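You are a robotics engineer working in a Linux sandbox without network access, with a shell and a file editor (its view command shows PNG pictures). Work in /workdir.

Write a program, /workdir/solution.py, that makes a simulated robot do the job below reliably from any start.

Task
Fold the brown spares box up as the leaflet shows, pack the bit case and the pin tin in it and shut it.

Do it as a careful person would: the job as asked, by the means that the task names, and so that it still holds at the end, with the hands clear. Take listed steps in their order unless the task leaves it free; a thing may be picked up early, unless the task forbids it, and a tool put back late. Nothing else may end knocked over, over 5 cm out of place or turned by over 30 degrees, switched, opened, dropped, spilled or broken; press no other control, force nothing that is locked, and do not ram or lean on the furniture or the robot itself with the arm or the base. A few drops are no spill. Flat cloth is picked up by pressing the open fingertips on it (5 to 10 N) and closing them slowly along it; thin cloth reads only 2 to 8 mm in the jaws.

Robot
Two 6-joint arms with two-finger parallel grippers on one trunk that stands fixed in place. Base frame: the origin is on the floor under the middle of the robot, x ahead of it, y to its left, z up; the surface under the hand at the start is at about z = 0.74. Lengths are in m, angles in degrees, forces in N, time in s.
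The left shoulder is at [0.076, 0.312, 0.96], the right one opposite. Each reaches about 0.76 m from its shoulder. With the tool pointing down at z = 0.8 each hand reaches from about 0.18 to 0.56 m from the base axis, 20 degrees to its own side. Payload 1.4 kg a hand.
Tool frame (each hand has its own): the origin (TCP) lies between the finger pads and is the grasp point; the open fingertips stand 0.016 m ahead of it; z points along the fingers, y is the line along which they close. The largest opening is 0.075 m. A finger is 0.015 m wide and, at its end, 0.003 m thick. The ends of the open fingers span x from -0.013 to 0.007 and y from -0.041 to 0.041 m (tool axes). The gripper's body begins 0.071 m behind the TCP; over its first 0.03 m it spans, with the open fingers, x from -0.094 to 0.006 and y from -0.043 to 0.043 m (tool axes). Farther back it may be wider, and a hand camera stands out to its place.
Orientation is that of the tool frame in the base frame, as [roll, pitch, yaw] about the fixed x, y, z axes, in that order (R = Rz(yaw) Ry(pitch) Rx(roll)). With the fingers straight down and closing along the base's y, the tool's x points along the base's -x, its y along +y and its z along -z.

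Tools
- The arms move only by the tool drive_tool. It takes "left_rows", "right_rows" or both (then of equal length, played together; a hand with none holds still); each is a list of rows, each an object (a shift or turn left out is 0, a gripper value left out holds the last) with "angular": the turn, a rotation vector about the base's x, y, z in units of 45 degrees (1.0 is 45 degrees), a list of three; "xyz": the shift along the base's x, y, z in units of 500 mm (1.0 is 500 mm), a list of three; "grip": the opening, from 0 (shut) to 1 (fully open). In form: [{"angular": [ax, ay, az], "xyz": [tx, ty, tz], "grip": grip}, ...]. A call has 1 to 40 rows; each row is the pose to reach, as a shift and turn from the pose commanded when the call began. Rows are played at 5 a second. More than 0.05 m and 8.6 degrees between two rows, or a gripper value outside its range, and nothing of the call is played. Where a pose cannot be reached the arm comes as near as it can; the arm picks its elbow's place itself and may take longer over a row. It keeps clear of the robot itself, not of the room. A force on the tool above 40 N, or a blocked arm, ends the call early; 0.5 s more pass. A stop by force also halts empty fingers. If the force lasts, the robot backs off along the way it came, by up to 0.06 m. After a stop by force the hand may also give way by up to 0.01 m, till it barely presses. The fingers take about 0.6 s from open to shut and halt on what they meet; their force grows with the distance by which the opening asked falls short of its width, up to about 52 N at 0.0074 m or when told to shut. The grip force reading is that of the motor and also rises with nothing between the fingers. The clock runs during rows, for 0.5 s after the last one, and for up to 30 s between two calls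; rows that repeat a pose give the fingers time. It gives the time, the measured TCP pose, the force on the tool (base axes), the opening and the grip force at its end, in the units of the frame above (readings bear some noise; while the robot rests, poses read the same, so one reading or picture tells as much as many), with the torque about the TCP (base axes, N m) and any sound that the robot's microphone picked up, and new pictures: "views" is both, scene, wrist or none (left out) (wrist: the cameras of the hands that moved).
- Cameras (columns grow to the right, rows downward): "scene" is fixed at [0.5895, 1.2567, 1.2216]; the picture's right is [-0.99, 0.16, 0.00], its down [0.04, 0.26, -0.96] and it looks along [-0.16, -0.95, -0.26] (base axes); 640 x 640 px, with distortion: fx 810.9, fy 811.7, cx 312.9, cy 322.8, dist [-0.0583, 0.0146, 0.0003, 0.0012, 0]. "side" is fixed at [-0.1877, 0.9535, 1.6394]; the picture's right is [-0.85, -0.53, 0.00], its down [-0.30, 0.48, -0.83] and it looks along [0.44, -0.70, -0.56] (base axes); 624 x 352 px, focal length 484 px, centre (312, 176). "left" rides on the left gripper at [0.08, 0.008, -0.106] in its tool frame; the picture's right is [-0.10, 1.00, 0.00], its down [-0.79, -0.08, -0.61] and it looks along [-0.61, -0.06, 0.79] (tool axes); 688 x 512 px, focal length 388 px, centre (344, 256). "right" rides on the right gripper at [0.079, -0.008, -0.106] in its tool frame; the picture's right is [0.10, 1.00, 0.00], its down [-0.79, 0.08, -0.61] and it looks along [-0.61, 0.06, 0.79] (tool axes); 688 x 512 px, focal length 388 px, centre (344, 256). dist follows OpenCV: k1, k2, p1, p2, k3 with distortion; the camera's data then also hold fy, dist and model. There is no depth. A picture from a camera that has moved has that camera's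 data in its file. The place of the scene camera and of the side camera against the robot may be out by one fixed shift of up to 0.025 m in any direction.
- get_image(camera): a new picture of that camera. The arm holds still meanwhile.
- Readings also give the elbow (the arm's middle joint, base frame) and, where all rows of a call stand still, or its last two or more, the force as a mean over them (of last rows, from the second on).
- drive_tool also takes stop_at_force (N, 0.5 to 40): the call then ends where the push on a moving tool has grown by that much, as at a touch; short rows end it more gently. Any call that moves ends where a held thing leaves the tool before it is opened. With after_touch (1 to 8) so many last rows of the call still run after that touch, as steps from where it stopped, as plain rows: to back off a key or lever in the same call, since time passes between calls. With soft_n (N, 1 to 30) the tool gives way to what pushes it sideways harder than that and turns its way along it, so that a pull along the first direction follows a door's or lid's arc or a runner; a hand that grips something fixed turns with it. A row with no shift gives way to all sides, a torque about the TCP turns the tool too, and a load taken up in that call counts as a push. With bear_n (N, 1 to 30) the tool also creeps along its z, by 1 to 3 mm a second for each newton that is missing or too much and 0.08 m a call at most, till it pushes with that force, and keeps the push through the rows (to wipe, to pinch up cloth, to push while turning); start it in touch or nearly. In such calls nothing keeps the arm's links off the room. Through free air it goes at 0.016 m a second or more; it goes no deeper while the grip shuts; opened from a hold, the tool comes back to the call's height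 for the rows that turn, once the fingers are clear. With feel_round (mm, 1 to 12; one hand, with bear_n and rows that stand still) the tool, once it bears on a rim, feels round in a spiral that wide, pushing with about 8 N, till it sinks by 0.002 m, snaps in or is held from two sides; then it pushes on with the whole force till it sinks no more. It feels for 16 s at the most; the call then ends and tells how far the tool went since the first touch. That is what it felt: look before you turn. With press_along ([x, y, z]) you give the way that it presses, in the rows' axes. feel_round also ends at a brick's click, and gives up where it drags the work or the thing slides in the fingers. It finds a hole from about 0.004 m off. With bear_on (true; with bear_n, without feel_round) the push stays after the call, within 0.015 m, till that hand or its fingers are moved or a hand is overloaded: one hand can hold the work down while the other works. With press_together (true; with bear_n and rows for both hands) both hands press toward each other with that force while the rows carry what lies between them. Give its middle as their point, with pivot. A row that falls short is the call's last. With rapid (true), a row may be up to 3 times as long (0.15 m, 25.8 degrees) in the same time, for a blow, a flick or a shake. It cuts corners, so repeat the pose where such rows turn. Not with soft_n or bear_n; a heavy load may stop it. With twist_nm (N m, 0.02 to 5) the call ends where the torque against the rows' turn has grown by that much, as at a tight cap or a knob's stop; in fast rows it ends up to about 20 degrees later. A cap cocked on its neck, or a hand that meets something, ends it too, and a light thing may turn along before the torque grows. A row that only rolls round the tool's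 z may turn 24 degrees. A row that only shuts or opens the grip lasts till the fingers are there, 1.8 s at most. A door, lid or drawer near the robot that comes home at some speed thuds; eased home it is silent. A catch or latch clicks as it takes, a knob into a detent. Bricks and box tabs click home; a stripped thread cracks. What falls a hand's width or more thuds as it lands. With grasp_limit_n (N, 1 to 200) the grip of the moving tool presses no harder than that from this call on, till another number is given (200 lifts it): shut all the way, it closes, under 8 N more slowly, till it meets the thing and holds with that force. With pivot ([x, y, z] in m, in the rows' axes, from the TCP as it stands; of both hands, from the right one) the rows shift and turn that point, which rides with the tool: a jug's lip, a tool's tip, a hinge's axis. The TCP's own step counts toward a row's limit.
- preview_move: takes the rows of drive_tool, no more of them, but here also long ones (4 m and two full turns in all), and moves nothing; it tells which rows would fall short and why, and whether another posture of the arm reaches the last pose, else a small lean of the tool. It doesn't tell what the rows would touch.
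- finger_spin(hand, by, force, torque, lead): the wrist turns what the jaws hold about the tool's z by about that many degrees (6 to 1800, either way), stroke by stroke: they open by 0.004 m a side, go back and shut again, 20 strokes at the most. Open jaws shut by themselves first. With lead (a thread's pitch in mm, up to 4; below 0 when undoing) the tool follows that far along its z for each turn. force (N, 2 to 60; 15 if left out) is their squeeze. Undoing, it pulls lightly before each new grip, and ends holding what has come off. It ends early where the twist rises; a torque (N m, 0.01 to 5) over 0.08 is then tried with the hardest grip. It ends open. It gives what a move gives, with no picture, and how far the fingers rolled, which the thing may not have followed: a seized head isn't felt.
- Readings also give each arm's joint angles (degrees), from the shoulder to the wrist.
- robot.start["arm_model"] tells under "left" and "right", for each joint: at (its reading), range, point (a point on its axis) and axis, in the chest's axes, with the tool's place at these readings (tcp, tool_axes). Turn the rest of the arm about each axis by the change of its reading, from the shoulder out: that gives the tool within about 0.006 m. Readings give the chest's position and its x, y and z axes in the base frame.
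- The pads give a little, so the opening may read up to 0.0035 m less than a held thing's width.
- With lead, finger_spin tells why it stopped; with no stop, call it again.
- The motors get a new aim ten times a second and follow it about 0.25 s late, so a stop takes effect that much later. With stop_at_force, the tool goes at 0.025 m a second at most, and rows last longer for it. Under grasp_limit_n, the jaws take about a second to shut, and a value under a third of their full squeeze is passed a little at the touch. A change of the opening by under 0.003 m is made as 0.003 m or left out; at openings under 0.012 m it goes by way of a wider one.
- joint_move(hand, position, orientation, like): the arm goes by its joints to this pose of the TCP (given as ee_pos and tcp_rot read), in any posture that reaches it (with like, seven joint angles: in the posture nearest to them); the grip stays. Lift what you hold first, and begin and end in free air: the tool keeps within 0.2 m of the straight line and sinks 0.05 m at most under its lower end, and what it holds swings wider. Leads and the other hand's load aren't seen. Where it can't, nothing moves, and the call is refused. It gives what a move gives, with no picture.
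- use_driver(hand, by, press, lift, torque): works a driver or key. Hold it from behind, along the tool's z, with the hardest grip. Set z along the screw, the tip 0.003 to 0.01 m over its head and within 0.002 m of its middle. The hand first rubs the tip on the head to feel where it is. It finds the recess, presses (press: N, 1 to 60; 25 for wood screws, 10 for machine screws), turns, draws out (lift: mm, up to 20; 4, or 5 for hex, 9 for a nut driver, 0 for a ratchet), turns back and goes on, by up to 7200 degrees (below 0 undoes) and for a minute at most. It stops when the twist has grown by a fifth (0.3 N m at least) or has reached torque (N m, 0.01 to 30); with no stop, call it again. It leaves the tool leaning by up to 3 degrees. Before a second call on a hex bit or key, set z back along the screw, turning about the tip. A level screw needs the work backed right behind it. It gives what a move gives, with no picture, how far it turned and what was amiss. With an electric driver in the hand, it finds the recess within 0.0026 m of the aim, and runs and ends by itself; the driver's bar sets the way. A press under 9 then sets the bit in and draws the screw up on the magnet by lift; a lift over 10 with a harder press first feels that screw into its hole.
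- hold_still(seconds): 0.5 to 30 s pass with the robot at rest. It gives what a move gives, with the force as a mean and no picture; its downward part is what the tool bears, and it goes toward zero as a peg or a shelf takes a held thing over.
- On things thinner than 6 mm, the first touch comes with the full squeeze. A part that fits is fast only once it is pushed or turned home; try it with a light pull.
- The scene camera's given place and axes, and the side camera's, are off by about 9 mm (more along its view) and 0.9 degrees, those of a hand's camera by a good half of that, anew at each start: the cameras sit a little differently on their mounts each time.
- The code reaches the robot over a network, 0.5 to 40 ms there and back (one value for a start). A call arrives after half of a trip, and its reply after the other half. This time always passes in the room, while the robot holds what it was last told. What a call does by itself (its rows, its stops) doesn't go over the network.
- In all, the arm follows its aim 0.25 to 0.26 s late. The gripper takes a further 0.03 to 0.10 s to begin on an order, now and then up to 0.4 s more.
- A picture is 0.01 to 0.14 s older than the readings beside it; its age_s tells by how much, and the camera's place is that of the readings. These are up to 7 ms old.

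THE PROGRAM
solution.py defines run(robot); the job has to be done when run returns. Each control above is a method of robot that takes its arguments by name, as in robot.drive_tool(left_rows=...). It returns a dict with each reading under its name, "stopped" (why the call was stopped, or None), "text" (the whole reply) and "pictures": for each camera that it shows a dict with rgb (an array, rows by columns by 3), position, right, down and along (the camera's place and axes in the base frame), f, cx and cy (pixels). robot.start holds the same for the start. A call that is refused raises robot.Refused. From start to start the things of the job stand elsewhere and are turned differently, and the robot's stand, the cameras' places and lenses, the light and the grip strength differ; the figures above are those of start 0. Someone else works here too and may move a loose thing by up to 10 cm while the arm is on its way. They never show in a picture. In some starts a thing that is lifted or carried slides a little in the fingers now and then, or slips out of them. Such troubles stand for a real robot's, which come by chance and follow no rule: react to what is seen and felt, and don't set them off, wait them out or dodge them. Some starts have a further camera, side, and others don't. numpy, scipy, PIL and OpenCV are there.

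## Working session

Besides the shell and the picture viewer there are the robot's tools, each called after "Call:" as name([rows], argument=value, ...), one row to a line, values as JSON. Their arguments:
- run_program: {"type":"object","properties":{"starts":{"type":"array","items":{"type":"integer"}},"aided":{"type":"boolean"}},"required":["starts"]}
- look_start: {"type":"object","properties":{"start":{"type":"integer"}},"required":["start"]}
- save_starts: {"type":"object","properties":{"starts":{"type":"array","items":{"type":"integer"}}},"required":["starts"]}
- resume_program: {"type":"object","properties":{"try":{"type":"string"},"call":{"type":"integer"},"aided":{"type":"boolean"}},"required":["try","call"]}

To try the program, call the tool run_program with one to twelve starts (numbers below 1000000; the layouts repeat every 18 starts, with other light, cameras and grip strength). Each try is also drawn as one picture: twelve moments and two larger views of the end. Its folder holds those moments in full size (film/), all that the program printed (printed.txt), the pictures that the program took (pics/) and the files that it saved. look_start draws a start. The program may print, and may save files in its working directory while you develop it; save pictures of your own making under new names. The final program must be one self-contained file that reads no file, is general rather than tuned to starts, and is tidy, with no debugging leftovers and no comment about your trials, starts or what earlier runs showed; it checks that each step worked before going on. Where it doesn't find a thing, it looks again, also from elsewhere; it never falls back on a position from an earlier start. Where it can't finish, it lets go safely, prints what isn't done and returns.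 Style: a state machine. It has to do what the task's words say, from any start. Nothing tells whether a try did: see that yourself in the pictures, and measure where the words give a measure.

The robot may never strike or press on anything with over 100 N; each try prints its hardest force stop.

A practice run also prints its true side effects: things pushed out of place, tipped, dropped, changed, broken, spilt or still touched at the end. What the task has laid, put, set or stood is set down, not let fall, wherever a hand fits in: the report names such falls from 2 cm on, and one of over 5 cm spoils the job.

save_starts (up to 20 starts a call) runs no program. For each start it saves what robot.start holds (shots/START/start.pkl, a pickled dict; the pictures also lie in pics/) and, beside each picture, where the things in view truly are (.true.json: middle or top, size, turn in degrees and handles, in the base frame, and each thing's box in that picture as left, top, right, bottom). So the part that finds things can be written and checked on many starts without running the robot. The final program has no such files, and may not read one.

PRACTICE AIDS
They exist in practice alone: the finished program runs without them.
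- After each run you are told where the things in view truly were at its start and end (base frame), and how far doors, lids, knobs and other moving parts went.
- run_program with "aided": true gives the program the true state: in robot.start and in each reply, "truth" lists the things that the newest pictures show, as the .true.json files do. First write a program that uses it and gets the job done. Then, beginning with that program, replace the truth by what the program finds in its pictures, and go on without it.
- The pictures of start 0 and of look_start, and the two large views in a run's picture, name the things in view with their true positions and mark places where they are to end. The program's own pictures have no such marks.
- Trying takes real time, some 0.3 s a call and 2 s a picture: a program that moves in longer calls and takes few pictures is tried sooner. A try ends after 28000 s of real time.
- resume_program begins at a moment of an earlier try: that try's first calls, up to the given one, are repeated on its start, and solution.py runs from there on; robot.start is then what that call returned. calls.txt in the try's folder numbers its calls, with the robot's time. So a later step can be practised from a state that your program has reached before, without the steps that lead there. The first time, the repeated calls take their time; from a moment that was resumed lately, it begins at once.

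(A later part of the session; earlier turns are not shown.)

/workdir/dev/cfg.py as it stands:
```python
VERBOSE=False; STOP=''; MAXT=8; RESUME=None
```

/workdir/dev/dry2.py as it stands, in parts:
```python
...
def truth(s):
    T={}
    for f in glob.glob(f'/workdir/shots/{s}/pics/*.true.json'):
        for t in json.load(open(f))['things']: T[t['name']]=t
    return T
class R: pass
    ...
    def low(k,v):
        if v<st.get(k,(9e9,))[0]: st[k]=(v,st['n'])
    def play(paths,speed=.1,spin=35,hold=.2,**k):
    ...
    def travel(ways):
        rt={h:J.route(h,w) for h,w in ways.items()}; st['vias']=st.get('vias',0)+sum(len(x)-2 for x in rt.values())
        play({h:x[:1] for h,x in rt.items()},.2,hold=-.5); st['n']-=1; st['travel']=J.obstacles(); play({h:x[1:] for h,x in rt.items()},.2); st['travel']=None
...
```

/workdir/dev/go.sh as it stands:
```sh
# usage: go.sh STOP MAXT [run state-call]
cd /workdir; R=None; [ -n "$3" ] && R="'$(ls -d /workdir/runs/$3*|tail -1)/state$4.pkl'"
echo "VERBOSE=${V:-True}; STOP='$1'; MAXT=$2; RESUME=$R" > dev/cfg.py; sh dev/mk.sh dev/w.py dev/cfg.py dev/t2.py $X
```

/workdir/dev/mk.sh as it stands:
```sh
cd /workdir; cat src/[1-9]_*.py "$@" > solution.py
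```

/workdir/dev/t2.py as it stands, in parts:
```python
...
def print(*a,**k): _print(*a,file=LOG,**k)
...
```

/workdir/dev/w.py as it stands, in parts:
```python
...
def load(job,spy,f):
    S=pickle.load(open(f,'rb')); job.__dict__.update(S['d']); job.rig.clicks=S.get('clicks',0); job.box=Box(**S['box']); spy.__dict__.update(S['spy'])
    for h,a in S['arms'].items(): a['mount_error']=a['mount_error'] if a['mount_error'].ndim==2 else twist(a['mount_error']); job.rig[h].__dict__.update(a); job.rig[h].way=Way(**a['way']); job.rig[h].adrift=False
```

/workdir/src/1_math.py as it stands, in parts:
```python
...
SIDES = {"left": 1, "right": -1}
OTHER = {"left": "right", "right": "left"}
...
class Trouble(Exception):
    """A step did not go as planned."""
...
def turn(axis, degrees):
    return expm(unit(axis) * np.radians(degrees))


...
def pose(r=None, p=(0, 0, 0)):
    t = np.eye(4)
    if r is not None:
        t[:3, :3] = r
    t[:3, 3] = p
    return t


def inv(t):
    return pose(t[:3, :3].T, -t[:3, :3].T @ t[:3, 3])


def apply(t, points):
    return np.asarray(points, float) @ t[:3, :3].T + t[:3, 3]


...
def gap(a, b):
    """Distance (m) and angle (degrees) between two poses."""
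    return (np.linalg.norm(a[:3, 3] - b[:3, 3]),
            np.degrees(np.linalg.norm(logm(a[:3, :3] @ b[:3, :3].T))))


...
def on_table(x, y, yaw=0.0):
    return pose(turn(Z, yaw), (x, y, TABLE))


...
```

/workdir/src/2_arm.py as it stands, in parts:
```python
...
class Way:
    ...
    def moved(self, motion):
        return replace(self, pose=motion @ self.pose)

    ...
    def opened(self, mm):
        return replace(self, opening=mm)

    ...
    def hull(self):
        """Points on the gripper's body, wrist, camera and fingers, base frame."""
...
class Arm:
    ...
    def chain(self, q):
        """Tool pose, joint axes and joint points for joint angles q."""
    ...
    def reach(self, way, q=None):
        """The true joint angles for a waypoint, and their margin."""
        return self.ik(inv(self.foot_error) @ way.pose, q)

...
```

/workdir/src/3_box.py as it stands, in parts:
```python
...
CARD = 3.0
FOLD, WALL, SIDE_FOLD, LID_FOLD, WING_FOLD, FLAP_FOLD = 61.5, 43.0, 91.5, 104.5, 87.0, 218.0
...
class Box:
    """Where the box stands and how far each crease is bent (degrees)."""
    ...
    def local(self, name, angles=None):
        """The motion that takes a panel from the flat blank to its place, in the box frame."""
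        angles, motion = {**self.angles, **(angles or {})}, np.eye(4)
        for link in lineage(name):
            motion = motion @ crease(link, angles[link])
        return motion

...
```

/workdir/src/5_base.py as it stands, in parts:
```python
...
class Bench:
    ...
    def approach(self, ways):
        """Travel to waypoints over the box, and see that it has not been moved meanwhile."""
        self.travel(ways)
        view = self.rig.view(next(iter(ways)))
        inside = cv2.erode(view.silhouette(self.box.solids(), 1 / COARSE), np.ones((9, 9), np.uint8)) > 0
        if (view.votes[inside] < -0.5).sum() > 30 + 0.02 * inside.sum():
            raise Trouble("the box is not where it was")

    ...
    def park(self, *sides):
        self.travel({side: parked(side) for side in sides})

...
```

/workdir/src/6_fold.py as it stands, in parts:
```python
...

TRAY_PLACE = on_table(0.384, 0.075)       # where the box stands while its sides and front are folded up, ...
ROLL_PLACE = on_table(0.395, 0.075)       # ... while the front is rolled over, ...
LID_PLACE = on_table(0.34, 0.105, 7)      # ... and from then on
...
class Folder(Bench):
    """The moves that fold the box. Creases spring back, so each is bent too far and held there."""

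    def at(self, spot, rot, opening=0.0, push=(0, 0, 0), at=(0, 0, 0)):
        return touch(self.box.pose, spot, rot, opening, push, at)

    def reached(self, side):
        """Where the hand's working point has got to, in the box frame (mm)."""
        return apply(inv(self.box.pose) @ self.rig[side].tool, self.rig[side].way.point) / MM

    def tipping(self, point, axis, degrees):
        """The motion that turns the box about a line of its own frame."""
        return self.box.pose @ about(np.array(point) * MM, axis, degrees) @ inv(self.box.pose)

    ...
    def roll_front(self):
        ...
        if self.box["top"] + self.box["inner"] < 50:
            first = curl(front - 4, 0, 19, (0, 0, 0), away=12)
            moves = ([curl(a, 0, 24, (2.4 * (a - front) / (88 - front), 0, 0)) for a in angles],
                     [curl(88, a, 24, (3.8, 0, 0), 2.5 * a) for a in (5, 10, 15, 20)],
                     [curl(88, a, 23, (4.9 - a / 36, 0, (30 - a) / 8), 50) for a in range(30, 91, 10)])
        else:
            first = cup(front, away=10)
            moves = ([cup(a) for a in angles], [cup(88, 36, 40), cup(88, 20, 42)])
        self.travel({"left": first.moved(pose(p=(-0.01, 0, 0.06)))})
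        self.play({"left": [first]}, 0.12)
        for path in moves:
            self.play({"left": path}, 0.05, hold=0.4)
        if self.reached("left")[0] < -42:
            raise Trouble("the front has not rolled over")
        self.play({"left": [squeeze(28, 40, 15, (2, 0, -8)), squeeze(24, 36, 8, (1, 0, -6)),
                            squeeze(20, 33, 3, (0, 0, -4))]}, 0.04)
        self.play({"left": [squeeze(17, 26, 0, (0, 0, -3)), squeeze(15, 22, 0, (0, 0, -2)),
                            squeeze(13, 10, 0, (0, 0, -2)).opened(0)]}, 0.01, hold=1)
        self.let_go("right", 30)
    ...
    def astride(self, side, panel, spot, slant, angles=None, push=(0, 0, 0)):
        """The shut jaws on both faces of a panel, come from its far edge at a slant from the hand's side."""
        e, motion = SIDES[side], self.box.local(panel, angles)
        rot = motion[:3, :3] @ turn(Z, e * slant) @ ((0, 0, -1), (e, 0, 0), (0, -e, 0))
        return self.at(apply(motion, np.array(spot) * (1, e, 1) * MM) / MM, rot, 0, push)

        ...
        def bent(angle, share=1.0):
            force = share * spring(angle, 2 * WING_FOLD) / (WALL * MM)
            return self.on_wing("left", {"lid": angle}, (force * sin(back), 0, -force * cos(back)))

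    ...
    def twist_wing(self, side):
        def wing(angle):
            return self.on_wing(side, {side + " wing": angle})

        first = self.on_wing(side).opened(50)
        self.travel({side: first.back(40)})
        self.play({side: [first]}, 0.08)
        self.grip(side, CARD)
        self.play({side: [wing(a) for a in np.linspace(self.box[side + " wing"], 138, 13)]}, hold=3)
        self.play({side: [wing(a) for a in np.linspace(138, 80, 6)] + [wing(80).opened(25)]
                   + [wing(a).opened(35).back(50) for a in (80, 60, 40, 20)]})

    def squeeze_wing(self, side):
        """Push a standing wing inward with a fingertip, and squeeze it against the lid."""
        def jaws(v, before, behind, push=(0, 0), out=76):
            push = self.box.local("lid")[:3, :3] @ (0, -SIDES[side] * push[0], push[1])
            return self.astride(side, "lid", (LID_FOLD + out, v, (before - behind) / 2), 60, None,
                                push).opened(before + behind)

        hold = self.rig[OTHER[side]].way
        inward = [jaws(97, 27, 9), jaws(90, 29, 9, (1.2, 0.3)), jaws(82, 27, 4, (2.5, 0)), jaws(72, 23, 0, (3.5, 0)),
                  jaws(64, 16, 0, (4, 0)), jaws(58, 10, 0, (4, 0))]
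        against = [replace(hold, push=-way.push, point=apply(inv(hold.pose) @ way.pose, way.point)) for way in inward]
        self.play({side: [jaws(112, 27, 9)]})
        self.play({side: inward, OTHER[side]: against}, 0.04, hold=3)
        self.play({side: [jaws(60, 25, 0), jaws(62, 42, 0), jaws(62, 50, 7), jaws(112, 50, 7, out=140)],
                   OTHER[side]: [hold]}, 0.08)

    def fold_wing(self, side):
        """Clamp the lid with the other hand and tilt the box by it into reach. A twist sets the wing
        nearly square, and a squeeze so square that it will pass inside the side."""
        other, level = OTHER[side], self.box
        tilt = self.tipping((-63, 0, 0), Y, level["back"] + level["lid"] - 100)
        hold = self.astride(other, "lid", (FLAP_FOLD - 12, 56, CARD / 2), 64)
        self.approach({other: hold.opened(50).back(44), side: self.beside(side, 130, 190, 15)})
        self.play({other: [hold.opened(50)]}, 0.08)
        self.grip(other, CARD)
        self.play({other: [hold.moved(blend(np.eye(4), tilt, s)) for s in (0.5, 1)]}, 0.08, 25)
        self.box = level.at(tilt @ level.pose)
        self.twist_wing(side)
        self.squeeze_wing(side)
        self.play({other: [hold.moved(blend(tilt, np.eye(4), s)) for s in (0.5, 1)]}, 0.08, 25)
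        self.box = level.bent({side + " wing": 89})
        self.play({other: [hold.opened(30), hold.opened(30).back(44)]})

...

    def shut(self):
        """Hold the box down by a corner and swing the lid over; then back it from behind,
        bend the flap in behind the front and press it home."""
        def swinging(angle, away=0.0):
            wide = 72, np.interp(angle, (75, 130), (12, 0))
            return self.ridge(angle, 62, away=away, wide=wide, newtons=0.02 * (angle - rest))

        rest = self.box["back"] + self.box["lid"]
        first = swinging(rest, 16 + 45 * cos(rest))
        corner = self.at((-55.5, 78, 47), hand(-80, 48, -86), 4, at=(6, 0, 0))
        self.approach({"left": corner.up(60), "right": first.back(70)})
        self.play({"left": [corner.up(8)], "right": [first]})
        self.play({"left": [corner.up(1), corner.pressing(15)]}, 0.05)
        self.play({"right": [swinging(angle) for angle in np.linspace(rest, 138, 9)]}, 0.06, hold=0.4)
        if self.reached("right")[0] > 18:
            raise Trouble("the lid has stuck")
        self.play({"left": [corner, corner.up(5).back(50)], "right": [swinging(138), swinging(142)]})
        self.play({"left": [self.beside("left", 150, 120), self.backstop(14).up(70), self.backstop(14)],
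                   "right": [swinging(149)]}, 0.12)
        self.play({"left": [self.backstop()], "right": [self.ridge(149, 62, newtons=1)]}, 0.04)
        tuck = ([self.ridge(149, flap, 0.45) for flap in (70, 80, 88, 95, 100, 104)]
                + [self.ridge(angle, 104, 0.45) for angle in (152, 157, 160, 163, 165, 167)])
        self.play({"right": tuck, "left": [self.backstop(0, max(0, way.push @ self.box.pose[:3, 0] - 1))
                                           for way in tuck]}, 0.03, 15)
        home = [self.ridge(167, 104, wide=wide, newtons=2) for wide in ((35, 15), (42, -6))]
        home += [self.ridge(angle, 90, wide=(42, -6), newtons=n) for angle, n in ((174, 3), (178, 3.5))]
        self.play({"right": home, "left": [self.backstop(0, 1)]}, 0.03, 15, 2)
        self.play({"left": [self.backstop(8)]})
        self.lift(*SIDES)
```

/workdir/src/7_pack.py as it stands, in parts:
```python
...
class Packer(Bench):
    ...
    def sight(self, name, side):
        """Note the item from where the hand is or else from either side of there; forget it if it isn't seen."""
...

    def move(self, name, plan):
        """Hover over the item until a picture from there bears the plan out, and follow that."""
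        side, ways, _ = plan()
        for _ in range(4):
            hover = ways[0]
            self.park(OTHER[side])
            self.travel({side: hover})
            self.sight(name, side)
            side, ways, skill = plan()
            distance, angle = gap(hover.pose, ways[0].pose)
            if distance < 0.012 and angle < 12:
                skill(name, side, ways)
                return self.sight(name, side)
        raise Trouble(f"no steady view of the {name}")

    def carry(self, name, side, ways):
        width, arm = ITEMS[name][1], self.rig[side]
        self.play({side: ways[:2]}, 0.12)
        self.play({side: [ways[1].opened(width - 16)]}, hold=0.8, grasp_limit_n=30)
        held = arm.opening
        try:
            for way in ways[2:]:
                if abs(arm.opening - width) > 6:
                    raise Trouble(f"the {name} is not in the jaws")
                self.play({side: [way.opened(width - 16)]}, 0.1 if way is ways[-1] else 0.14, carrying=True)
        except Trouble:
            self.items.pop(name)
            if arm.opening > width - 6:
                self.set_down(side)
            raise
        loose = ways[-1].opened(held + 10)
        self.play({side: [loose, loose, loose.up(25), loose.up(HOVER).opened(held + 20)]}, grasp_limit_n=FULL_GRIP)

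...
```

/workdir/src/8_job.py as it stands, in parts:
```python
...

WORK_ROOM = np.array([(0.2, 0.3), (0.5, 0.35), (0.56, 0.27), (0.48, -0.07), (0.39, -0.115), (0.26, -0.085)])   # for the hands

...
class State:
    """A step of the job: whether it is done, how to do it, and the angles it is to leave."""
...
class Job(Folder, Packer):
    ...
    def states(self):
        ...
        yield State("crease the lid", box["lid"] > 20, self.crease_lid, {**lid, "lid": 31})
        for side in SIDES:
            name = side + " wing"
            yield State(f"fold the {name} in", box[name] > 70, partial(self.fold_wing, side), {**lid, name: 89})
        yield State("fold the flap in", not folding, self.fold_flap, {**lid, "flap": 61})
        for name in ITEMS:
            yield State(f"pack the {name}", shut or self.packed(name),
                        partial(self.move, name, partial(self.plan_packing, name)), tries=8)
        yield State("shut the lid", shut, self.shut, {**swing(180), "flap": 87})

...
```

```bash
cd /workdir; sed -n '/^fold the right ears/,/^fold the front/p' runs/098_start48/log.txt | cut -c1-140 | head -22; sed -n 54,64p runs/098_start56/calls.txt; grep -n leant runs/*/log.txt | cut -c1-140; cat dev/dry2.py
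```

```text
fold the right ears in
  #142 l [-2.2 52.   3.4] F[ 0  1 22] w0.0/41  box[-0 0 1]
  #143 >> None ['the right forearm leant on something, up to 6 N']
  #144 r [ 63.4 -51.   27.2] F[-2 -2  1] w48.0/1 rbe=98 rs=80 box[-0 0 1]
  #145 r [ 31.3 -67.9  16.8] F[4 1 0] w56.6/0 rbe=147 rs=77 box[-0 0 1]
  #146 rbe=162 rs=89 box[-0 0 1]
  #147 rbe=92 rs=74 box[-0 0 1]
  #149 r [-29.6 -72.6  21.7] F[0 0 0] w0.0/42 rfe=152 rs=71 box[-0 0 1]
  #150 rfe=86 box[-0 0 1]
  #151 r [ -0.9 -92.4  31.1] F[-1 -4  1] w0.0/41 rs=92 box[-0 0 1]
  #152 rs=78 box[-0 0 1]
   refine 479 1.0
  #156 t=323 saw [389.3  76.7] -2.1 box[-0 -0 1] rs=85/78 rfe=88/86 rbe=91/92 
== #156 t=323 real=508 bc [ 459.2 -150.3] err[2.2 0.9] -1 pt [345.  377.2] err[0.9 6.3] 1
fold the front up
54 72.6 s drive_tool
55 77.9 s drive_tool
56 78.0 s get_image
57 79.6 s drive_tool
58 82.8 s drive_tool
59 83.7 s drive_tool
60 86.0 s drive_tool
61 87.1 s drive_tool
62 87.8 s joint_move
63 88.7 s drive_tool
64 89.5 s joint_move
runs/098_start48/log.txt:65:  #143 >> None ['the right forearm leant on something, up to 6 N']
# kinematic dry run of the whole machine on a saved start
import sys,glob,json,pickle,time
exec(''.join(open(f).read() for f in sorted(glob.glob('/workdir/src/[1-9]_*.py'))))
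np.set_printoptions(linewidth=200,suppress=True,precision=1)
def truth(s):
    T={}
    for f in glob.glob(f'/workdir/shots/{s}/pics/*.true.json'):
        for t in json.load(open(f))['things']: T[t['name']]=t
    return T
class R: pass
def dry(s,verbose=True,shift=None):
    r=R(); r.start=pickle.load(open(f'/workdir/shots/{s}/start.pkl','rb')); J=Job(r); T=truth(s)
    b=T['brown spares box']; J.box=Box(on_table(*b['centre'][:2],b['yaw']+90)); J.calibrated=True
    for n in ITEMS: J.items[n]=on_table(*T[n]['centre'][:2],T[n]['yaw']) if n in T else on_table(.45,.4)
    e=T.get('box leaflet',dict(centre=(.6,-.55),yaw=-90)); E=on_table(*e['centre'][:2],e['yaw']+90)
    x,y=MAP_FROM[:,None,None]+np.indices(MAP_SHAPE)*CELL
    J.room=distance_to(footprint([apply(E,np.array(list(product((-.1,.3),(-.21,.21),(0,)))))])|(x>max(.65,max(w[0,3] for w in J.items.values())+.06)))
    easel=cKDTree(apply(E,np.array([(-.1+.58*z+d,y,z) for z in np.arange(0,.27,.01) for y in np.arange(-.21,.211,.01) for d in (0,.03,.06)])))
    for h in SIDES: J.rig[h].way=parked(h); J.rig[h].aim=J.rig[h].ik(parked(h).pose)[0]
    st={}; zone=[]; clock=[0]
    def low(k,v):
        if v<st.get(k,(9e9,))[0]: st[k]=(v,st['n'])
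    def play(paths,speed=.1,spin=35,hold=.2,**k):
        st['n']=st.get('n',0)+1; rows=J.rig.rows(paths,speed,spin); n=len(next(iter(rows.values()))); clock[0]+=n/5+hold+.5
        for i in range(n):
            for h in paths:
                A=J.rig[h]; w=rows[h][i]; q,m=A.reach(w,A.aim); A.way=w; A.aim=q if m>-60 else A.aim; low(h[0]+'m',m)
            if i%2 and i<n-1: continue
            P={h:J.rig[h].way.hull() for h in SIDES}
            low('gap',cKDTree(P['left']).query(P['right'])[0].min()*1e3)
            for h in paths:
                p=P[h]; low('easel',easel.query(p)[0].min()*1e3); lo=p[p[:,2]<PLATFORM[1]]
                if len(lo): low('deck',(lo[:,0].min()-PLATFORM[0])*1e3)
                low('z',(p[:124,2].min()-TABLE)*1e3); low('wall',(0.65-p[:,0].max())*1e3)
                if st.get('fold'): zone.append(apply(inv(J.box.pose),p[p[:,2]<TABLE+.026]))
                if st.get('travel'): low('air',st['travel'].query(p)[0].min()*1e3)
        J.rig.clicks+=any(w.opening==14 and w.push[2]==-3 for p in paths.values() for w in p)
    J.play=J.rig.play=play
    def travel(ways):
        rt={h:J.route(h,w) for h,w in ways.items()}; st['vias']=st.get('vias',0)+sum(len(x)-2 for x in rt.values())
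        play({h:x[:1] for h,x in rt.items()},.2,hold=-.5); st['n']-=1; st['travel']=J.obstacles(); play({h:x[1:] for h,x in rt.items()},.2); st['travel']=None
    J.travel=J.approach=travel
    def look(exp=None,sides=SIDES):
        J.box=J.box.bent(exp or {}); travel({h:next(J.lookouts(h)) for h in sides})
    J.reached=lambda h:np.zeros(3); J.look=look; J.sight=lambda *a:0
    J.grip=lambda h,*a:play({h:[J.rig[h].way.opened(0)]},hold=.6)
    def carry(name,h,ways):
        play({h:ways[:2]+[w.opened(45) for w in ways[2:]]+[ways[-1].up(70)]}); J.items[name]=ways[-1].pose@inv(ways[1].pose)@J.items[name]; J.items[name][2,3]=TABLE; st['did']='carry %s %s %.0f'%(h,J.items[name][:2,3]*1000,yaw_of(J.items[name]))
    def tow(name,h,ways):
        play({h:ways}); J.items[name]=ways[2].pose@inv(ways[1].pose)@J.items[name]; st['did']='tow %s %s'%(h,J.items[name][:2,3]*1000)
    J.carry,J.tow=carry,tow
    for h in SIDES: J.rig[h].opening=69
    tries=Counter()
    while state:=next((x for x in J.states() if not x.done),None):
        tries[state.name]+=1; st.clear(); t0=time.time(); st['fold']=not state.name.startswith(('move','pack','put','shut'))
        if tries[state.name]>4: print('STUCK',state.name); break
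        try: state.action(); look(state.angles)
        except Trouble as t: print(s,state.name,'TROUBLE',t); break
        if shift is not None and state.name.startswith('put'): J.box=J.box.at(J.box.pose@shift)
        bad=min(st.get('lm',(99,))[0],st.get('rm',(99,))[0])<1 or st['gap'][0]<15 or st['easel'][0]<15 or st.get('deck',(9,))[0]<0 or st.get('air',(9,))[0]<6
        if verbose or bad or 'did' in st: print(s,'!!'*int(bad),state.name[:24],st.get('did',''),' '.join('%s=%.0f#%d'%(k,*v) for k,v in sorted(st.items()) if isinstance(v,tuple) and v[0]<{'lm':12,'rm':12}.get(k,30)),'vias',st['vias'],'t%.0f cpu%.1f'%(clock[0],time.time()-t0))
    return np.vstack(zone+[np.zeros((1,3))])*1e3
if __name__=='__main__':
    for s in sys.argv[2:]:
        z=dry(int(s),sys.argv[1]=='v')
        if sys.argv[1]=='v': print(cv2.approxPolyDP(cv2.convexHull(z[:,:2].astype('f4')),6,True)[:,0].round().tolist())
```

```bash
cd /workdir; python3 - <<'E'
p='src/7_pack.py'; s=open(p).read()
old=s[s.index("    def move(self"):s.index("    def carry(self")]
new='''    def move(self, name, plan):
        """Hover over the item until a picture from there bears the plan out, and follow that."""
        for _ in range(4):
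            (side, ways, skill), expected = plan(), self.items[name]
            self.park(OTHER[side])
            self.travel({side: ways[0]})
            self.sight(name, side)
            for found in (self.items[name], self.items[name] @ pose(turn(Z, 180))):
                distance, angle = gap(found, expected)
                if distance < 0.009 and angle < 8:
                    skill(name, side, [way.moved(found @ inv(expected)) for way in ways[:2]] + ways[2:])
                    return self.sight(name, side)
        raise Trouble(f"no steady view of the {name}")

'''
s=s.replace(old,new).replace("0.1 if way is ways[-1] else 0.14","0.04 if way is ways[-1] else 0.14"); open(p,'w').write(s)

p='src/6_fold.py'; s=open(p).read()
s=s.replace('''        self.travel({"left": first.moved(pose(p=(-0.01, 0, 0.06)))})
        self.play({"left": [first]}, 0.12)
''','''        self.travel({"left": first.moved(pose(p=(-0.026, 0, 0.06)))})
        self.play({"left": [first.moved(pose(p=(-0.017, 0, 0.022))), first]}, 0.12)
''')
s=s.replace('''        hold = self.astride(other, "lid", (FLAP_FOLD - 12, 56, CARD / 2), 64)
''','''        clear_of_wing = level[other + " wing"] > 30
        hold = self.astride(other, "lid", (FLAP_FOLD - 10, 47 if clear_of_wing else 58, CARD / 2), 63)
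''')
s=s.replace("np.linspace(self.box[side + \" wing\"], 138, 13)","np.linspace(self.box[side + \" wing\"], 134, 13)").replace("np.linspace(138, 80, 6)","np.linspace(134, 80, 6)")
open(p,'w').write(s)

p='dev/dry2.py'; s=open(p).read()
s=s.replace("""                p=P[h]; low('easel'""","""                A=J.rig[h]; jp=A.chain(A.aim)[2]; low('fore',easel.query(np.linspace(jp[2],jp[4],20))[0].min()*1e3-35)
                p=P[h]; low('easel'""")
s=s.replace("J.rig.clicks+=any(w.opening==14 and w.push[2]==-3 for p in paths.values() for w in p)","J.rig.clicks+=k.get('grasp_limit_n')==24")
s=s.replace("J.reached=lambda h:np.zeros(3)","J.reached=lambda h:np.array([-63. if J.rig[h].way.opening==0 or h=='right' else 0,0,0])")
s=s.replace("class R: pass","import os\nif 'TP' in os.environ: TRAY_PLACE=on_table(*eval(os.environ['TP']))\nclass R: pass")
open(p,'w').write(s)
E
python3 dev/dry2.py v 12; for y in .09 .105; do echo y=$y; TP="(.384,$y)" python3 dev/dry2.py v 12 | head -11; done
```

```text
12  put the box in place  deck=11#2 vias 1 t22 cpu0.5
12  move the pin tin out of  carry left [350. 370.] 14  vias 4 t44 cpu0.4
12  lift the left side   vias 0 t64 cpu0.2
12  fold the left side up   vias 0 t88 cpu0.3
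12  lift the right side   vias 0 t108 cpu0.2
12  fold the right side up  easel=17#2 fore=1#2 vias 0 t132 cpu0.3
12  fold the left ears in  deck=4#12 vias 0 t184 cpu0.4
12  fold the right ears in  deck=4#12 easel=27#10 fore=-2#5 vias 0 t236 cpu0.5
12  fold the front up  deck=10#2 lm=6#12 z=26#12 vias 0 t275 cpu0.4
12  roll the front over unti  deck=0#8 gap=26#21 vias 0 t320 cpu0.3
12  put the box in place   vias 4 t342 cpu0.3
12  fold the back up   vias 0 t375 cpu0.3
12  crease the lid  air=24#15 deck=12#5 lm=10#6 vias 0 t403 cpu0.2
12  fold the left wing in  air=13#15 easel=17#14 vias 0 t448 cpu0.4
12  fold the right wing in  air=7#15 easel=21#10 vias 0 t493 cpu0.5
12  fold the flap in  lm=2#9 z=28#5 vias 0 t524 cpu0.3
12 !! pack the bit case carry right [ 350. -110.] -147 deck=17#3 easel=10#3 vias 0 t540 cpu0.3
12  pack the bit case carry right [344.3  70.3] -173  vias 0 t555 cpu0.3
12  pack the pin tin carry left [335.5 141.7] 7 deck=19#3 vias 4 t576 cpu0.5
12  shut the lid  air=28#1 deck=9#6 gap=30#12 vias 1 t613 cpu0.4
[[204.0, 217.0], [175.0, 224.0], [-101.0, 203.0], [-123.0, 79.0], [-97.0, -133.0], [-10.0, -174.0], [89.0, -151.0], [107.0, -118.0], [204.0, 182.0]]
y=.09
12  put the box in place  deck=11#2 vias 1 t22 cpu0.4
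12  move the pin tin out of  carry left [350. 370.] 14  vias 4 t44 cpu0.4
12  lift the left side   vias 0 t64 cpu0.3
12  fold the left side up   vias 0 t88 cpu0.3
12  lift the right side  rm=10#5 vias 0 t108 cpu0.3
12  fold the right side up  easel=27#3 fore=16#2 vias 0 t132 cpu0.3
12  fold the left ears in  deck=4#12 lm=9#10 vias 0 t184 cpu0.4
12  fold the right ears in  deck=4#12 fore=10#5 vias 0 t236 cpu0.4
12  fold the front up  deck=10#2 lm=4#12 z=26#12 vias 0 t275 cpu0.4
12  roll the front over unti  deck=0#8 gap=26#21 vias 0 t320 cpu0.4
12  put the box in place   vias 4 t342 cpu0.3
y=.105
12  put the box in place  deck=11#2 vias 1 t22 cpu0.5
12  move the pin tin out of  carry left [350. 370.] 14  vias 4 t44 cpu0.4
12  lift the left side   vias 0 t64 cpu0.2
12  fold the left side up   vias 0 t88 cpu0.3
12  lift the right side  rm=3#5 vias 0 t108 cpu0.3
12  fold the right side up   vias 0 t132 cpu0.3
12  fold the left ears in  deck=4#12 lm=5#10 vias 0 t184 cpu0.4
12  fold the right ears in  deck=4#12 fore=22#5 vias 0 t236 cpu0.5
12  fold the front up  deck=10#2 lm=1#12 z=26#12 vias 0 t275 cpu0.3
12  roll the front over unti  deck=0#8 gap=26#21 vias 0 t320 cpu0.4
12  put the box in place   vias 4 t342 cpu0.4
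```

```bash
cd /workdir; sed -i 's/^TRAY_PLACE = on_table(0.384, 0.075) /TRAY_PLACE = on_table(0.384, 0.087) /; s/^ROLL_PLACE = on_table(0.395, 0.075) /ROLL_PLACE = on_table(0.395, 0.083) /' src/6_fold.py; cat > /tmp/f.py <<'E'
import sys; sys.argv=sys.argv[:1]; __name__='x'; exec(open('/workdir/dev/dry2.py').read())
r=R(); r.start=pickle.load(open('/workdir/shots/12/start.pkl','rb')); J=Job(r)
e=truth(12)['box leaflet']; E=on_table(*e['centre'][:2],e['yaw']+90)
easel=cKDTree(apply(E,np.array([(-.1+.58*z+d,y,z) for z in np.arange(0,.27,.01) for y in np.arange(-.21,.211,.01) for d in (0,.03,.06)])))
for place in (LID_PLACE,on_table(.31,.105,7),on_table(.29,.09,0)):
 for back,lid in ((40,36),(46,40)):
  J.box=Box(place).bent({'back':back,'lid':lid,'flap':61,'left wing':90,'right wing':90})
  for slant in (45,55,65):
    o=[]
    for side in SIDES:
        A=J.rig[side]; ms=[]; es=[]
        for v,b,h,out in ((120,22,12,60),(58,10,0,60),(120,50,7,100)):
            w=J.astride(side,'lid',(LID_FOLD+out,v,(b-h)/2),slant).opened(b+h); q,m=A.reach(w); ms.append(round(m)); jp=A.chain(q)[2]
            es.append(round(min(easel.query(w.hull())[0].min()*1e3,easel.query(np.linspace(jp[2],jp[4],20))[0].min()*1e3-35)))
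        o+= [side,ms,min(es)]
    print(place[0,3],back,lid,slant,*o)
E
python3 /tmp/f.py
```

```text
0.34 40 36 45 left [25, 34, 18] 380 right [27, 30, 21] 22
0.34 40 36 55 left [24, 32, 17] 384 right [32, 34, 32] 9
0.34 40 36 65 left [15, 22, 13] 385 right [23, 25, 23] 6
0.34 46 40 45 left [30, 43, 30] 380 right [45, 47, 42] 25
0.34 46 40 55 left [23, 33, 23] 382 right [35, 38, 35] 5
0.34 46 40 65 left [13, 23, 13] 383 right [25, 29, 25] 2
0.31 40 36 45 left [28, 39, 21] 384 right [35, 39, 29] 25
0.31 40 36 55 left [23, 32, 19] 385 right [32, 34, 32] 10
0.31 40 36 65 left [13, 22, 13] 386 right [23, 26, 23] 7
0.31 46 40 45 left [29, 43, 29] 383 right [45, 48, 45] 28
0.31 46 40 55 left [22, 33, 21] 384 right [36, 39, 36] 7
0.31 46 40 65 left [11, 23, 10] 385 right [26, 30, 26] 6
0.29 40 36 45 left [25, 35, 18] 350 right [42, 44, 42] 2
0.29 40 36 55 left [19, 32, 16] 358 right [34, 37, 34] 2
0.29 40 36 65 left [10, 23, 9] 359 right [25, 29, 25] 2
0.29 46 40 45 left [26, 41, 26] 353 right [47, 51, 48] 20
0.29 46 40 55 left [18, 33, 17] 359 right [38, 42, 38] 7
0.29 46 40 65 left [6, 23, 5] 360 right [29, 34, 29] 7
```

```bash
cd /workdir; python3 - <<'E'
p='src/6_fold.py'; s=open(p).read()
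old=s[s.index("    def squeeze_wing(self"):s.index("    def fold_wing(self")]
new='''    def squeezing(self, side, out, slant):
        """The waypoints on which the jaws come to a standing wing, so far out on the lid; those on which
        a fingertip pushes it inward and squeezes it against the lid; and those on which they leave."""
        def jaws(v, before, behind, push=(0, 0), out=out):
            push = self.box.local("lid")[:3, :3] @ (0, -SIDES[side] * push[0], push[1])
            return self.astride(side, "lid", (LID_FOLD + out, v, (before - behind) / 2), slant, None,
                                push).opened(before + behind)

        return ([jaws(118, 25, 10)],
                [jaws(97, 26, 10), jaws(90, 29, 9, (1.2, 0.3)), jaws(82, 27, 4, (2.5, 0)), jaws(72, 23, 0, (3.5, 0)),
                 jaws(64, 16, 0, (4, 0)), jaws(58, 10, 0, (4, 0))],
                [jaws(60, 25, 0), jaws(62, 42, 0), jaws(62, 50, 7), jaws(112, 50, 7, out=2 * out - 12)])

    def squeeze_wing(self, side):
        come, inward, leave = self.squeezing(side, 76, 60)
        hold = self.rig[OTHER[side]].way
        against = [replace(hold, push=-way.push, point=apply(inv(hold.pose) @ way.pose, way.point)) for way in inward]
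        self.play({side: come})
        self.play({side: inward, OTHER[side]: against}, 0.04, hold=3)
        self.play({side: leave, OTHER[side]: [hold]}, 0.08)

    def square_wings(self):
        """Squeeze both wings once more, each hand against the other."""
        come, inward, leave = (dict(zip(SIDES, paths)) for paths in
                               zip(*(self.squeezing(side, 56, 52) for side in SIDES)))
        self.approach({side: path[0].back(30) for side, path in come.items()})
        self.play(come)
        self.play(inward, 0.04, hold=3)
        self.play(leave, 0.08)
        self.stuck = False

'''
s=s.replace(old,new)
s=s.replace('''        if self.reached("right")[0] > 18:
            raise Trouble("the lid has stuck")
''','''        self.check_swing(5)
''')
s=s.replace('''                   "right": [swinging(149)]}, 0.12)
''','''                   "right": [swinging(149)]}, 0.12)
        self.check_swing(-7)
''')
s=s.replace('''    def shut(self):
''','''    def check_swing(self, u):
        """The finger on the lid must have got this far, or a wing has come down on a side."""
        self.stuck = self.reached("right")[0] > u
        if self.stuck:
            raise Trouble("the lid has stuck")

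    def shut(self):
''')
s=s.replace('''so each is bent too far and held there."""

''','''so each is bent too far and held there."""

    stuck = False   # whether the lid has been felt to stick

''',1)
open(p,'w').write(s)
p='src/8_job.py'; s=open(p).read()
s=s.replace('''        yield State("shut the lid", shut,''','''        yield State("square the wings", not self.stuck, self.square_wings, lid)
        yield State("shut the lid", shut,''')
s=s.replace("[(0.2, 0.3), (0.5, 0.35), (0.56, 0.27), (0.48, -0.07), (0.39, -0.115), (0.26, -0.085)])   # for the hands","[(0.2, 0.31), (0.5, 0.36), (0.56, 0.28), (0.48, -0.06), (0.39, -0.105), (0.26, -0.075)])")
s=s.replace("WORK_ROOM = ","# the part of the table that the hands need for folding\nWORK_ROOM = ")
open(p,'w').write(s)
E
python3 dev/dry2.py q 12 14; V=True sh dev/go.sh '' 3 098_start59 333
```

```text
12  move the pin tin out of  carry left [350. 390.] 17  vias 4 t44 cpu0.4
12 !! pack the bit case carry right [ 350. -110.] -147 deck=17#3 easel=10#3 vias 0 t540 cpu0.3
12  pack the bit case carry right [344.3  70.3] -173  vias 0 t555 cpu0.3
12  pack the pin tin carry left [335.5 141.7] 7 deck=21#3 vias 4 t576 cpu0.4
14  move the pin tin out of  carry left [350. 390.] 17  vias 1 t14 cpu0.3
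14 !! pack the bit case tow right [ 346.  -108.8] easel=11#2 vias 0 t525 cpu0.7
14  pack the bit case carry right [344.3  70.3] -173  vias 0 t541 cpu0.3
14  pack the pin tin carry left [335.5 141.7] 7 deck=21#3 vias 0 t558 cpu0.4
```

Call:
resume_program(try="098_start59", call=333, aided=true)

```text
start 59: the program ran to its end; ended at 816 s after 60 calls; force stops 0; side effects: none; picture: runs/099_start59/film.png
truly, at the start (base frame, m): brown spares box middle [0.348, -0.004, 0.741], turned -66.0 degrees; bit case middle [0.534, -0.186, 0.749], turned 158.0 degrees; brown spares box inside top [0.35, -0.003, 0.743], turned -66.0 degrees; pin tin middle [0.512, 0.21, 0.749], turned -118.0 degrees; box leaflet middle [0.539, -0.505, 0.873], turned -90.0 degrees; brown spares box right front ear middle [0.317, -0.142, 0.741], turned to -0.0 degrees (shut 90.0, open 0.0); brown spares box left back ear middle [0.377, 0.133, 0.741], turned to 0.0 degrees (shut 90.0, open 0.0); brown spares box left lid wing middle [0.455, 0.157, 0.741], turned to 0.0 degrees (shut 90.0, open 0.0); brown spares box left side middle [0.302, 0.099, 0.741], turned to 0.0 degrees (shut 90.0, open 0.0)
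truly, at the end (base frame, m): brown spares box middle [0.34, 0.105, 0.741], turned -83.0 degrees; bit case middle [0.346, 0.07, 0.752], turned -172.0 degrees; brown spares box inside top [0.341, 0.105, 0.743], turned -83.0 degrees; pin tin middle [0.334, 0.141, 0.752], turned -173.0 degrees; brown spares box left side middle [0.329, 0.195, 0.763], turned to 91.7 degrees (shut 90.0, open 0.0); brown spares box left lid wing middle [0.334, 0.191, 0.767], turned to 92.5 degrees (shut 90.0, open 0.0); brown spares box left front ear middle [0.274, 0.161, 0.762], turned to 89.6 degrees (shut 90.0, open 0.0); brown spares box wall top middle [0.282, 0.097, 0.785], turned to 78.1 degrees (shut 90.0, open 0.0); brown spares box left back ear middle [0.39, 0.178, 0.762], turned to 89.4 degrees (shut 90.0, open 0.0); brown spares box lid middle [0.347, 0.105, 0.783], turned to 94.6 degrees (shut 90.0, open 0.0); brown spares box inner wall middle [0.285, 0.098, 0.765], turned to 100.8 degrees (shut 90.0, open 0.0); brown spares box front wall middle [0.278, 0.097, 0.763], turned to 89.5 degrees (shut 90.0, open 0.0); brown spares box lid flap middle [0.29, 0.098, 0.764], turned to 85.0 degrees (shut 90.0, open 0.0); brown spares box back wall middle [0.402, 0.112, 0.763], turned to 87.2 degrees (shut 90.0, open 0.0); brown spares box right front ear middle [0.289, 0.033, 0.763], turned to 89.6 degrees (shut 90.0, open 0.0); box leaflet middle [0.539, -0.505, 0.873], turned -90.0 degrees
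truly, parts that move: brown spares box right front ear turns from 90 (shut) to 0 (open) degrees: -0 at the start, -3.3 to 156 on the way, 89.6 at the end; brown spares box left back ear turns from 90 (shut) to 0 (open) degrees: 0 at the start, -1.9 to 161.5 on the way, 89.4 at the end; brown spares box left lid wing turns from 90 (shut) to 0 (open) degrees: 0 at the start, -0.2 to 165.1 on the way, 92.5 at the end; brown spares box left side turns from 90 (shut) to 0 (open) degrees: 0 at the start, 0 to 135.3 on the way, 91.7 at the end; brown spares box right side turns from 90 (shut) to 0 (open) degrees: 0 at the start, 0 to 136 on the way, 89.5 at the end; brown spares box left front ear turns from 90 (shut) to 0 (open) degrees: -0 at the start, -1.9 to 152.2 on the way, 89.6 at the end; brown spares box inner wall turns from 90 (shut) to 0 (open) degrees: 0 at the start, 0 to 108.6 on the way, 100.8 at the end; brown spares box wall top turns from 90 (shut) to 0 (open) degrees: -0 at the start, -0 to 86.9 on the way, 78.1 at the end
calls 393 real 155 troubles 1 The box is folded, packed and shut.
```

```bash
cd /workdir; cat $(ls -d runs/*|tail -1)/log.txt | cut -c1-175 | grep -v refine
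```

```text
== #333 t=694 real=0 bc [348.1  65.4] err[-2.8  4.7] 1 pt [337.5 137.2] err[-3.1  3.7] -0
shut the lid
  #334 l [-54.8  78.4 106.4] F[1 0 0] w3.5/0  box[-2 -0 -0]
  #336 l [-56.5  79.   54.2] F[ 0 -1  1] w3.5/0 r [146.1  -5.6 110.4] F[-1 -1  0] w74.5/0  box[-2 -0 -0]
  #337 l [-57.9  79.6  46.5] F[ 0 -1 16] w4.1/3  box[-2 -0 -0]
  #338 r [ 10.1  -4.8 108.4] F[2 0 1] w71.8/1 l=54 box[-2 -0 -0]
  trouble: the lid has stuck
  #340 l [-56.   71.4  54.1] F[ 1  1 -1] w19.7/0  box[-2 -0 -0]
  #341 l [-57.6  98.5 116.9] F[1 2 0] w19.7/0 bw=81 box[-2 -0 -0]
  #343 r [-20.8  -2.5 110. ] F[0 0 0] w74.8/0 bw=78 box[-2 -0 -0]
  #344 l=36 box[-4 -2 -1]
  #347 t=717 saw [338.7 100.1] 5.2 box[-2 2 0] back=45/78 lid=36/36 flap=63/62 
== #347 t=717 real=24 bc [345.1  61.3] err[-1.6  6.5] -0 pt [334.4 133.6] err[-1.  5.] -0
put the box in place
  #348 bw=44 box[-2 2 0]
  #349 l [-11.3  90.3  87.5] F[-2  2  0] w29.7/0  box[-2 2 0]
  #351 l [-1.  86.5 28.7] F[1 0 3] w29.7/0 bw=27 llw=89 l=54 box[-2 2 0]
  #352 l [-3.2 88.7 27. ] F[ 1 -1  4] w2.2/54 bw=34 llw=82 l=36 box[-2 -1 0]
  #353 l [-3.9 92.  27.1] F[ 1 -1  2] w2.2/54  box[-1 1 2]
  #354 l [-5.9 89.1 26. ] F[ 0 -1  0] w30.0/0  box[-3 -4 1]
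  #355 l [-9.9 91.8 94. ] F[-1  0 -1] w30.0/0  box[-3 -4 1]
  #358 t=737 saw [351.3 102.4] 7.3 box[-14 -0 0]  
== #358 t=737 real=44 bc [347.8  61.5] err[-2.5  4.5] 0 pt [331.1 140.7] err[ 1.4 -4.4] -6
square the wings
  #359 l [ 98.5 142.6 106.9] F[0 0 0] w34.8/0 r [  98.3 -144.1  106.8] F[-3  0  0] w34.8/0  box[-14 -0 0]
  #361 l [ 94.4 117.3  87.7] F[2 0 0] w34.8/0 r [  94.7 -117.9   88.5] F[0 0 0] w34.8/0  box[-14 -0 0]
  #362 l [100.6  64.7  91.2] F[-1  9  0] w10.3/0 r [ 99.1 -73.3  85.2] F[-2 -8  1] w10.3/1 bw=29 llw=138 l=43 lf=60 rlw=113 box[5 39 -13] t2
  #363 l [ 88.7 112.2 133.5] F[0 0 0] w57.5/0 r [  88.2 -112.2  130.6] F[0 0 0] w57.5/0 bw=36 llw=93 l=33 rlw=92 box[11 46 -15]
  #366 t=752 saw [357.6 148.6] -8.0 box[-2 1 1] back=40/36 lid=29/33 
== #366 t=752 real=64 bc [357.1 108.6] err[-3.3  4.9] -1 pt [359.3 190.7] err[ 0.7 -4.8] -2
put the box in place
  #368 l [-10.   91.3  89.4] F[-1 -1  0] w30.0/0  box[-2 1 1]
  #370 l [-10.1  91.5  23.9] F[-1  0  0] w30.0/0  box[-2 1 1]
  #371 l [-11.2  91.4  23.2] F[ 0 -1  0] w2.2/54  box[-2 -0 1]
  #372 l [-44.   41.2  23.2] F[2 2 2] w2.2/54  box[-10 -43 16]
  #373 l [-10.7  91.1  23.3] F[1 0 0] w30.0/0  box[2 2 1]
  #374 l [-10.1  90.8  93.2] F[ 0  0 -1] w30.0/0  box[2 2 1]
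  #377 t=772 saw [343.3 107.6] 7.8 box[-2 0 -0]  
== #377 t=772 real=89 bc [351.5  68. ] err[-3.   5.2] -1 pt [336.5 139.9] err[-2.   3.9] -1
shut the lid
  #378 l [-55.6  78.7 107.2] F[-1  0  0] w4.3/0 r [145.6 -40.3 161. ] F[-1  0 -1] w72.1/0  box[-2 0 -0]
  #380 l [-56.8  78.   54.5] F[-1  0 -2] w4.3/0 r [158.6  -4.3 103.1] F[-2 -1  0] w72.1/0  box[-2 0 -0]
  #381 l [-58.6  78.6  46.5] F[ 0  0 16] w4.9/2  box[-2 0 -0]
  #382 r [ -1.5  -5.4 101.7] F[1 0 0] w72.1/1 l=56 box[-2 0 -0]
  #383 l [-59.1 115.4  85.5] F[ 1  0 -2] w4.3/0 r [-7.  -5.6 97. ] F[2 1 0] w72.1/0 bw=88 l=58 box[-3 0 -0]
  #384 l [81.8 -5.6 33.3] F[ 1 -1  0] w0.0/42 r [-14.5  -5.8  88.4] F[2 1 1] w72.1/0 bw=91 l=62 box[-3 0 -0]
  #385 l [66.9 -4.7 31.3] F[ 1 -1  0] w0.0/42 r [-18.   -7.2  91.7] F[-1  0  1] w40.5/0 bw=87 l=65 lf=66 box[-8 -0 -1]
  #386 r [-24.3  -6.6  70.4] F[-2  0  2] w32.1/1 l [65.  -5.3 32. ] F[4 0 0] w0.0/42 lbe=89 l=82 lf=105 rbe=89 rlw=90 box[-4 0 -1]
  #387 r [-27.6  -7.   46.3] F[0 0 4] w41.0/1 l [63.4 -4.7 32.6] F[0 0 0] w0.0/42 bw=88 l=94 lf=86 rbe=92 box[-6 1 -0]
  #388 l [76.6 -5.3 34. ] F[ 1  0 -1] w0.0/41  box[-6 1 -0]
  #389 l [ 75.4  -3.6 101.3] F[0 0 0] w0.0/42 r [-29.   -6.  116.9] F[0 0 0] w41.0/0 rbe=89 box[-6 1 -0]
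  #392 t=811 saw [339.  106.9] 6.7 box[-2 1 1] back=87/87 lid=92/95 flap=87/85 
The box is folded, packed and shut.
```

```bash
cd /workdir; ls; wc -l src/*; cat dev/go.sh dev/mk.sh dev/lg.sh
```

```text
dev
pics
runs
shots
solution.py
src
start0
  141 src/1_math.py
  261 src/2_arm.py
  118 src/3_box.py
  214 src/4_see.py
  255 src/5_base.py
  487 src/6_fold.py
  169 src/7_pack.py
  125 src/8_job.py
 1770 total
# usage: go.sh STOP MAXT [run state-call]
cd /workdir; R=None; [ -n "$3" ] && R="'$(ls -d /workdir/runs/$3*|tail -1)/state$4.pkl'"
echo "VERBOSE=${V:-True}; STOP='$1'; MAXT=$2; RESUME=$R" > dev/cfg.py; sh dev/mk.sh dev/w.py dev/cfg.py dev/t2.py $X
cd /workdir; cat src/[1-9]_*.py "$@" > solution.py
cd /workdir; date; for r in $(ls -d runs/*|tail -${1:-1}); do echo "--- $r"; grep -v -E '^  #[0-9]* ([lr] \[|[a-z]*=| *box|t=)|refine|^==|heard: click|^off' $r/log.txt | cut -c1-${2:-140} | sed -E 's/^(cal rms [0-9.]+ mean [0-9.]+ [0-9]+).*/\1/; s/ the / /g; s/^fold //; s/ out of way//; s/ over until.*//; s/put box in place/put/' | tr '\n' ';' | sed 's/;  /\n  /g'; echo; done
```

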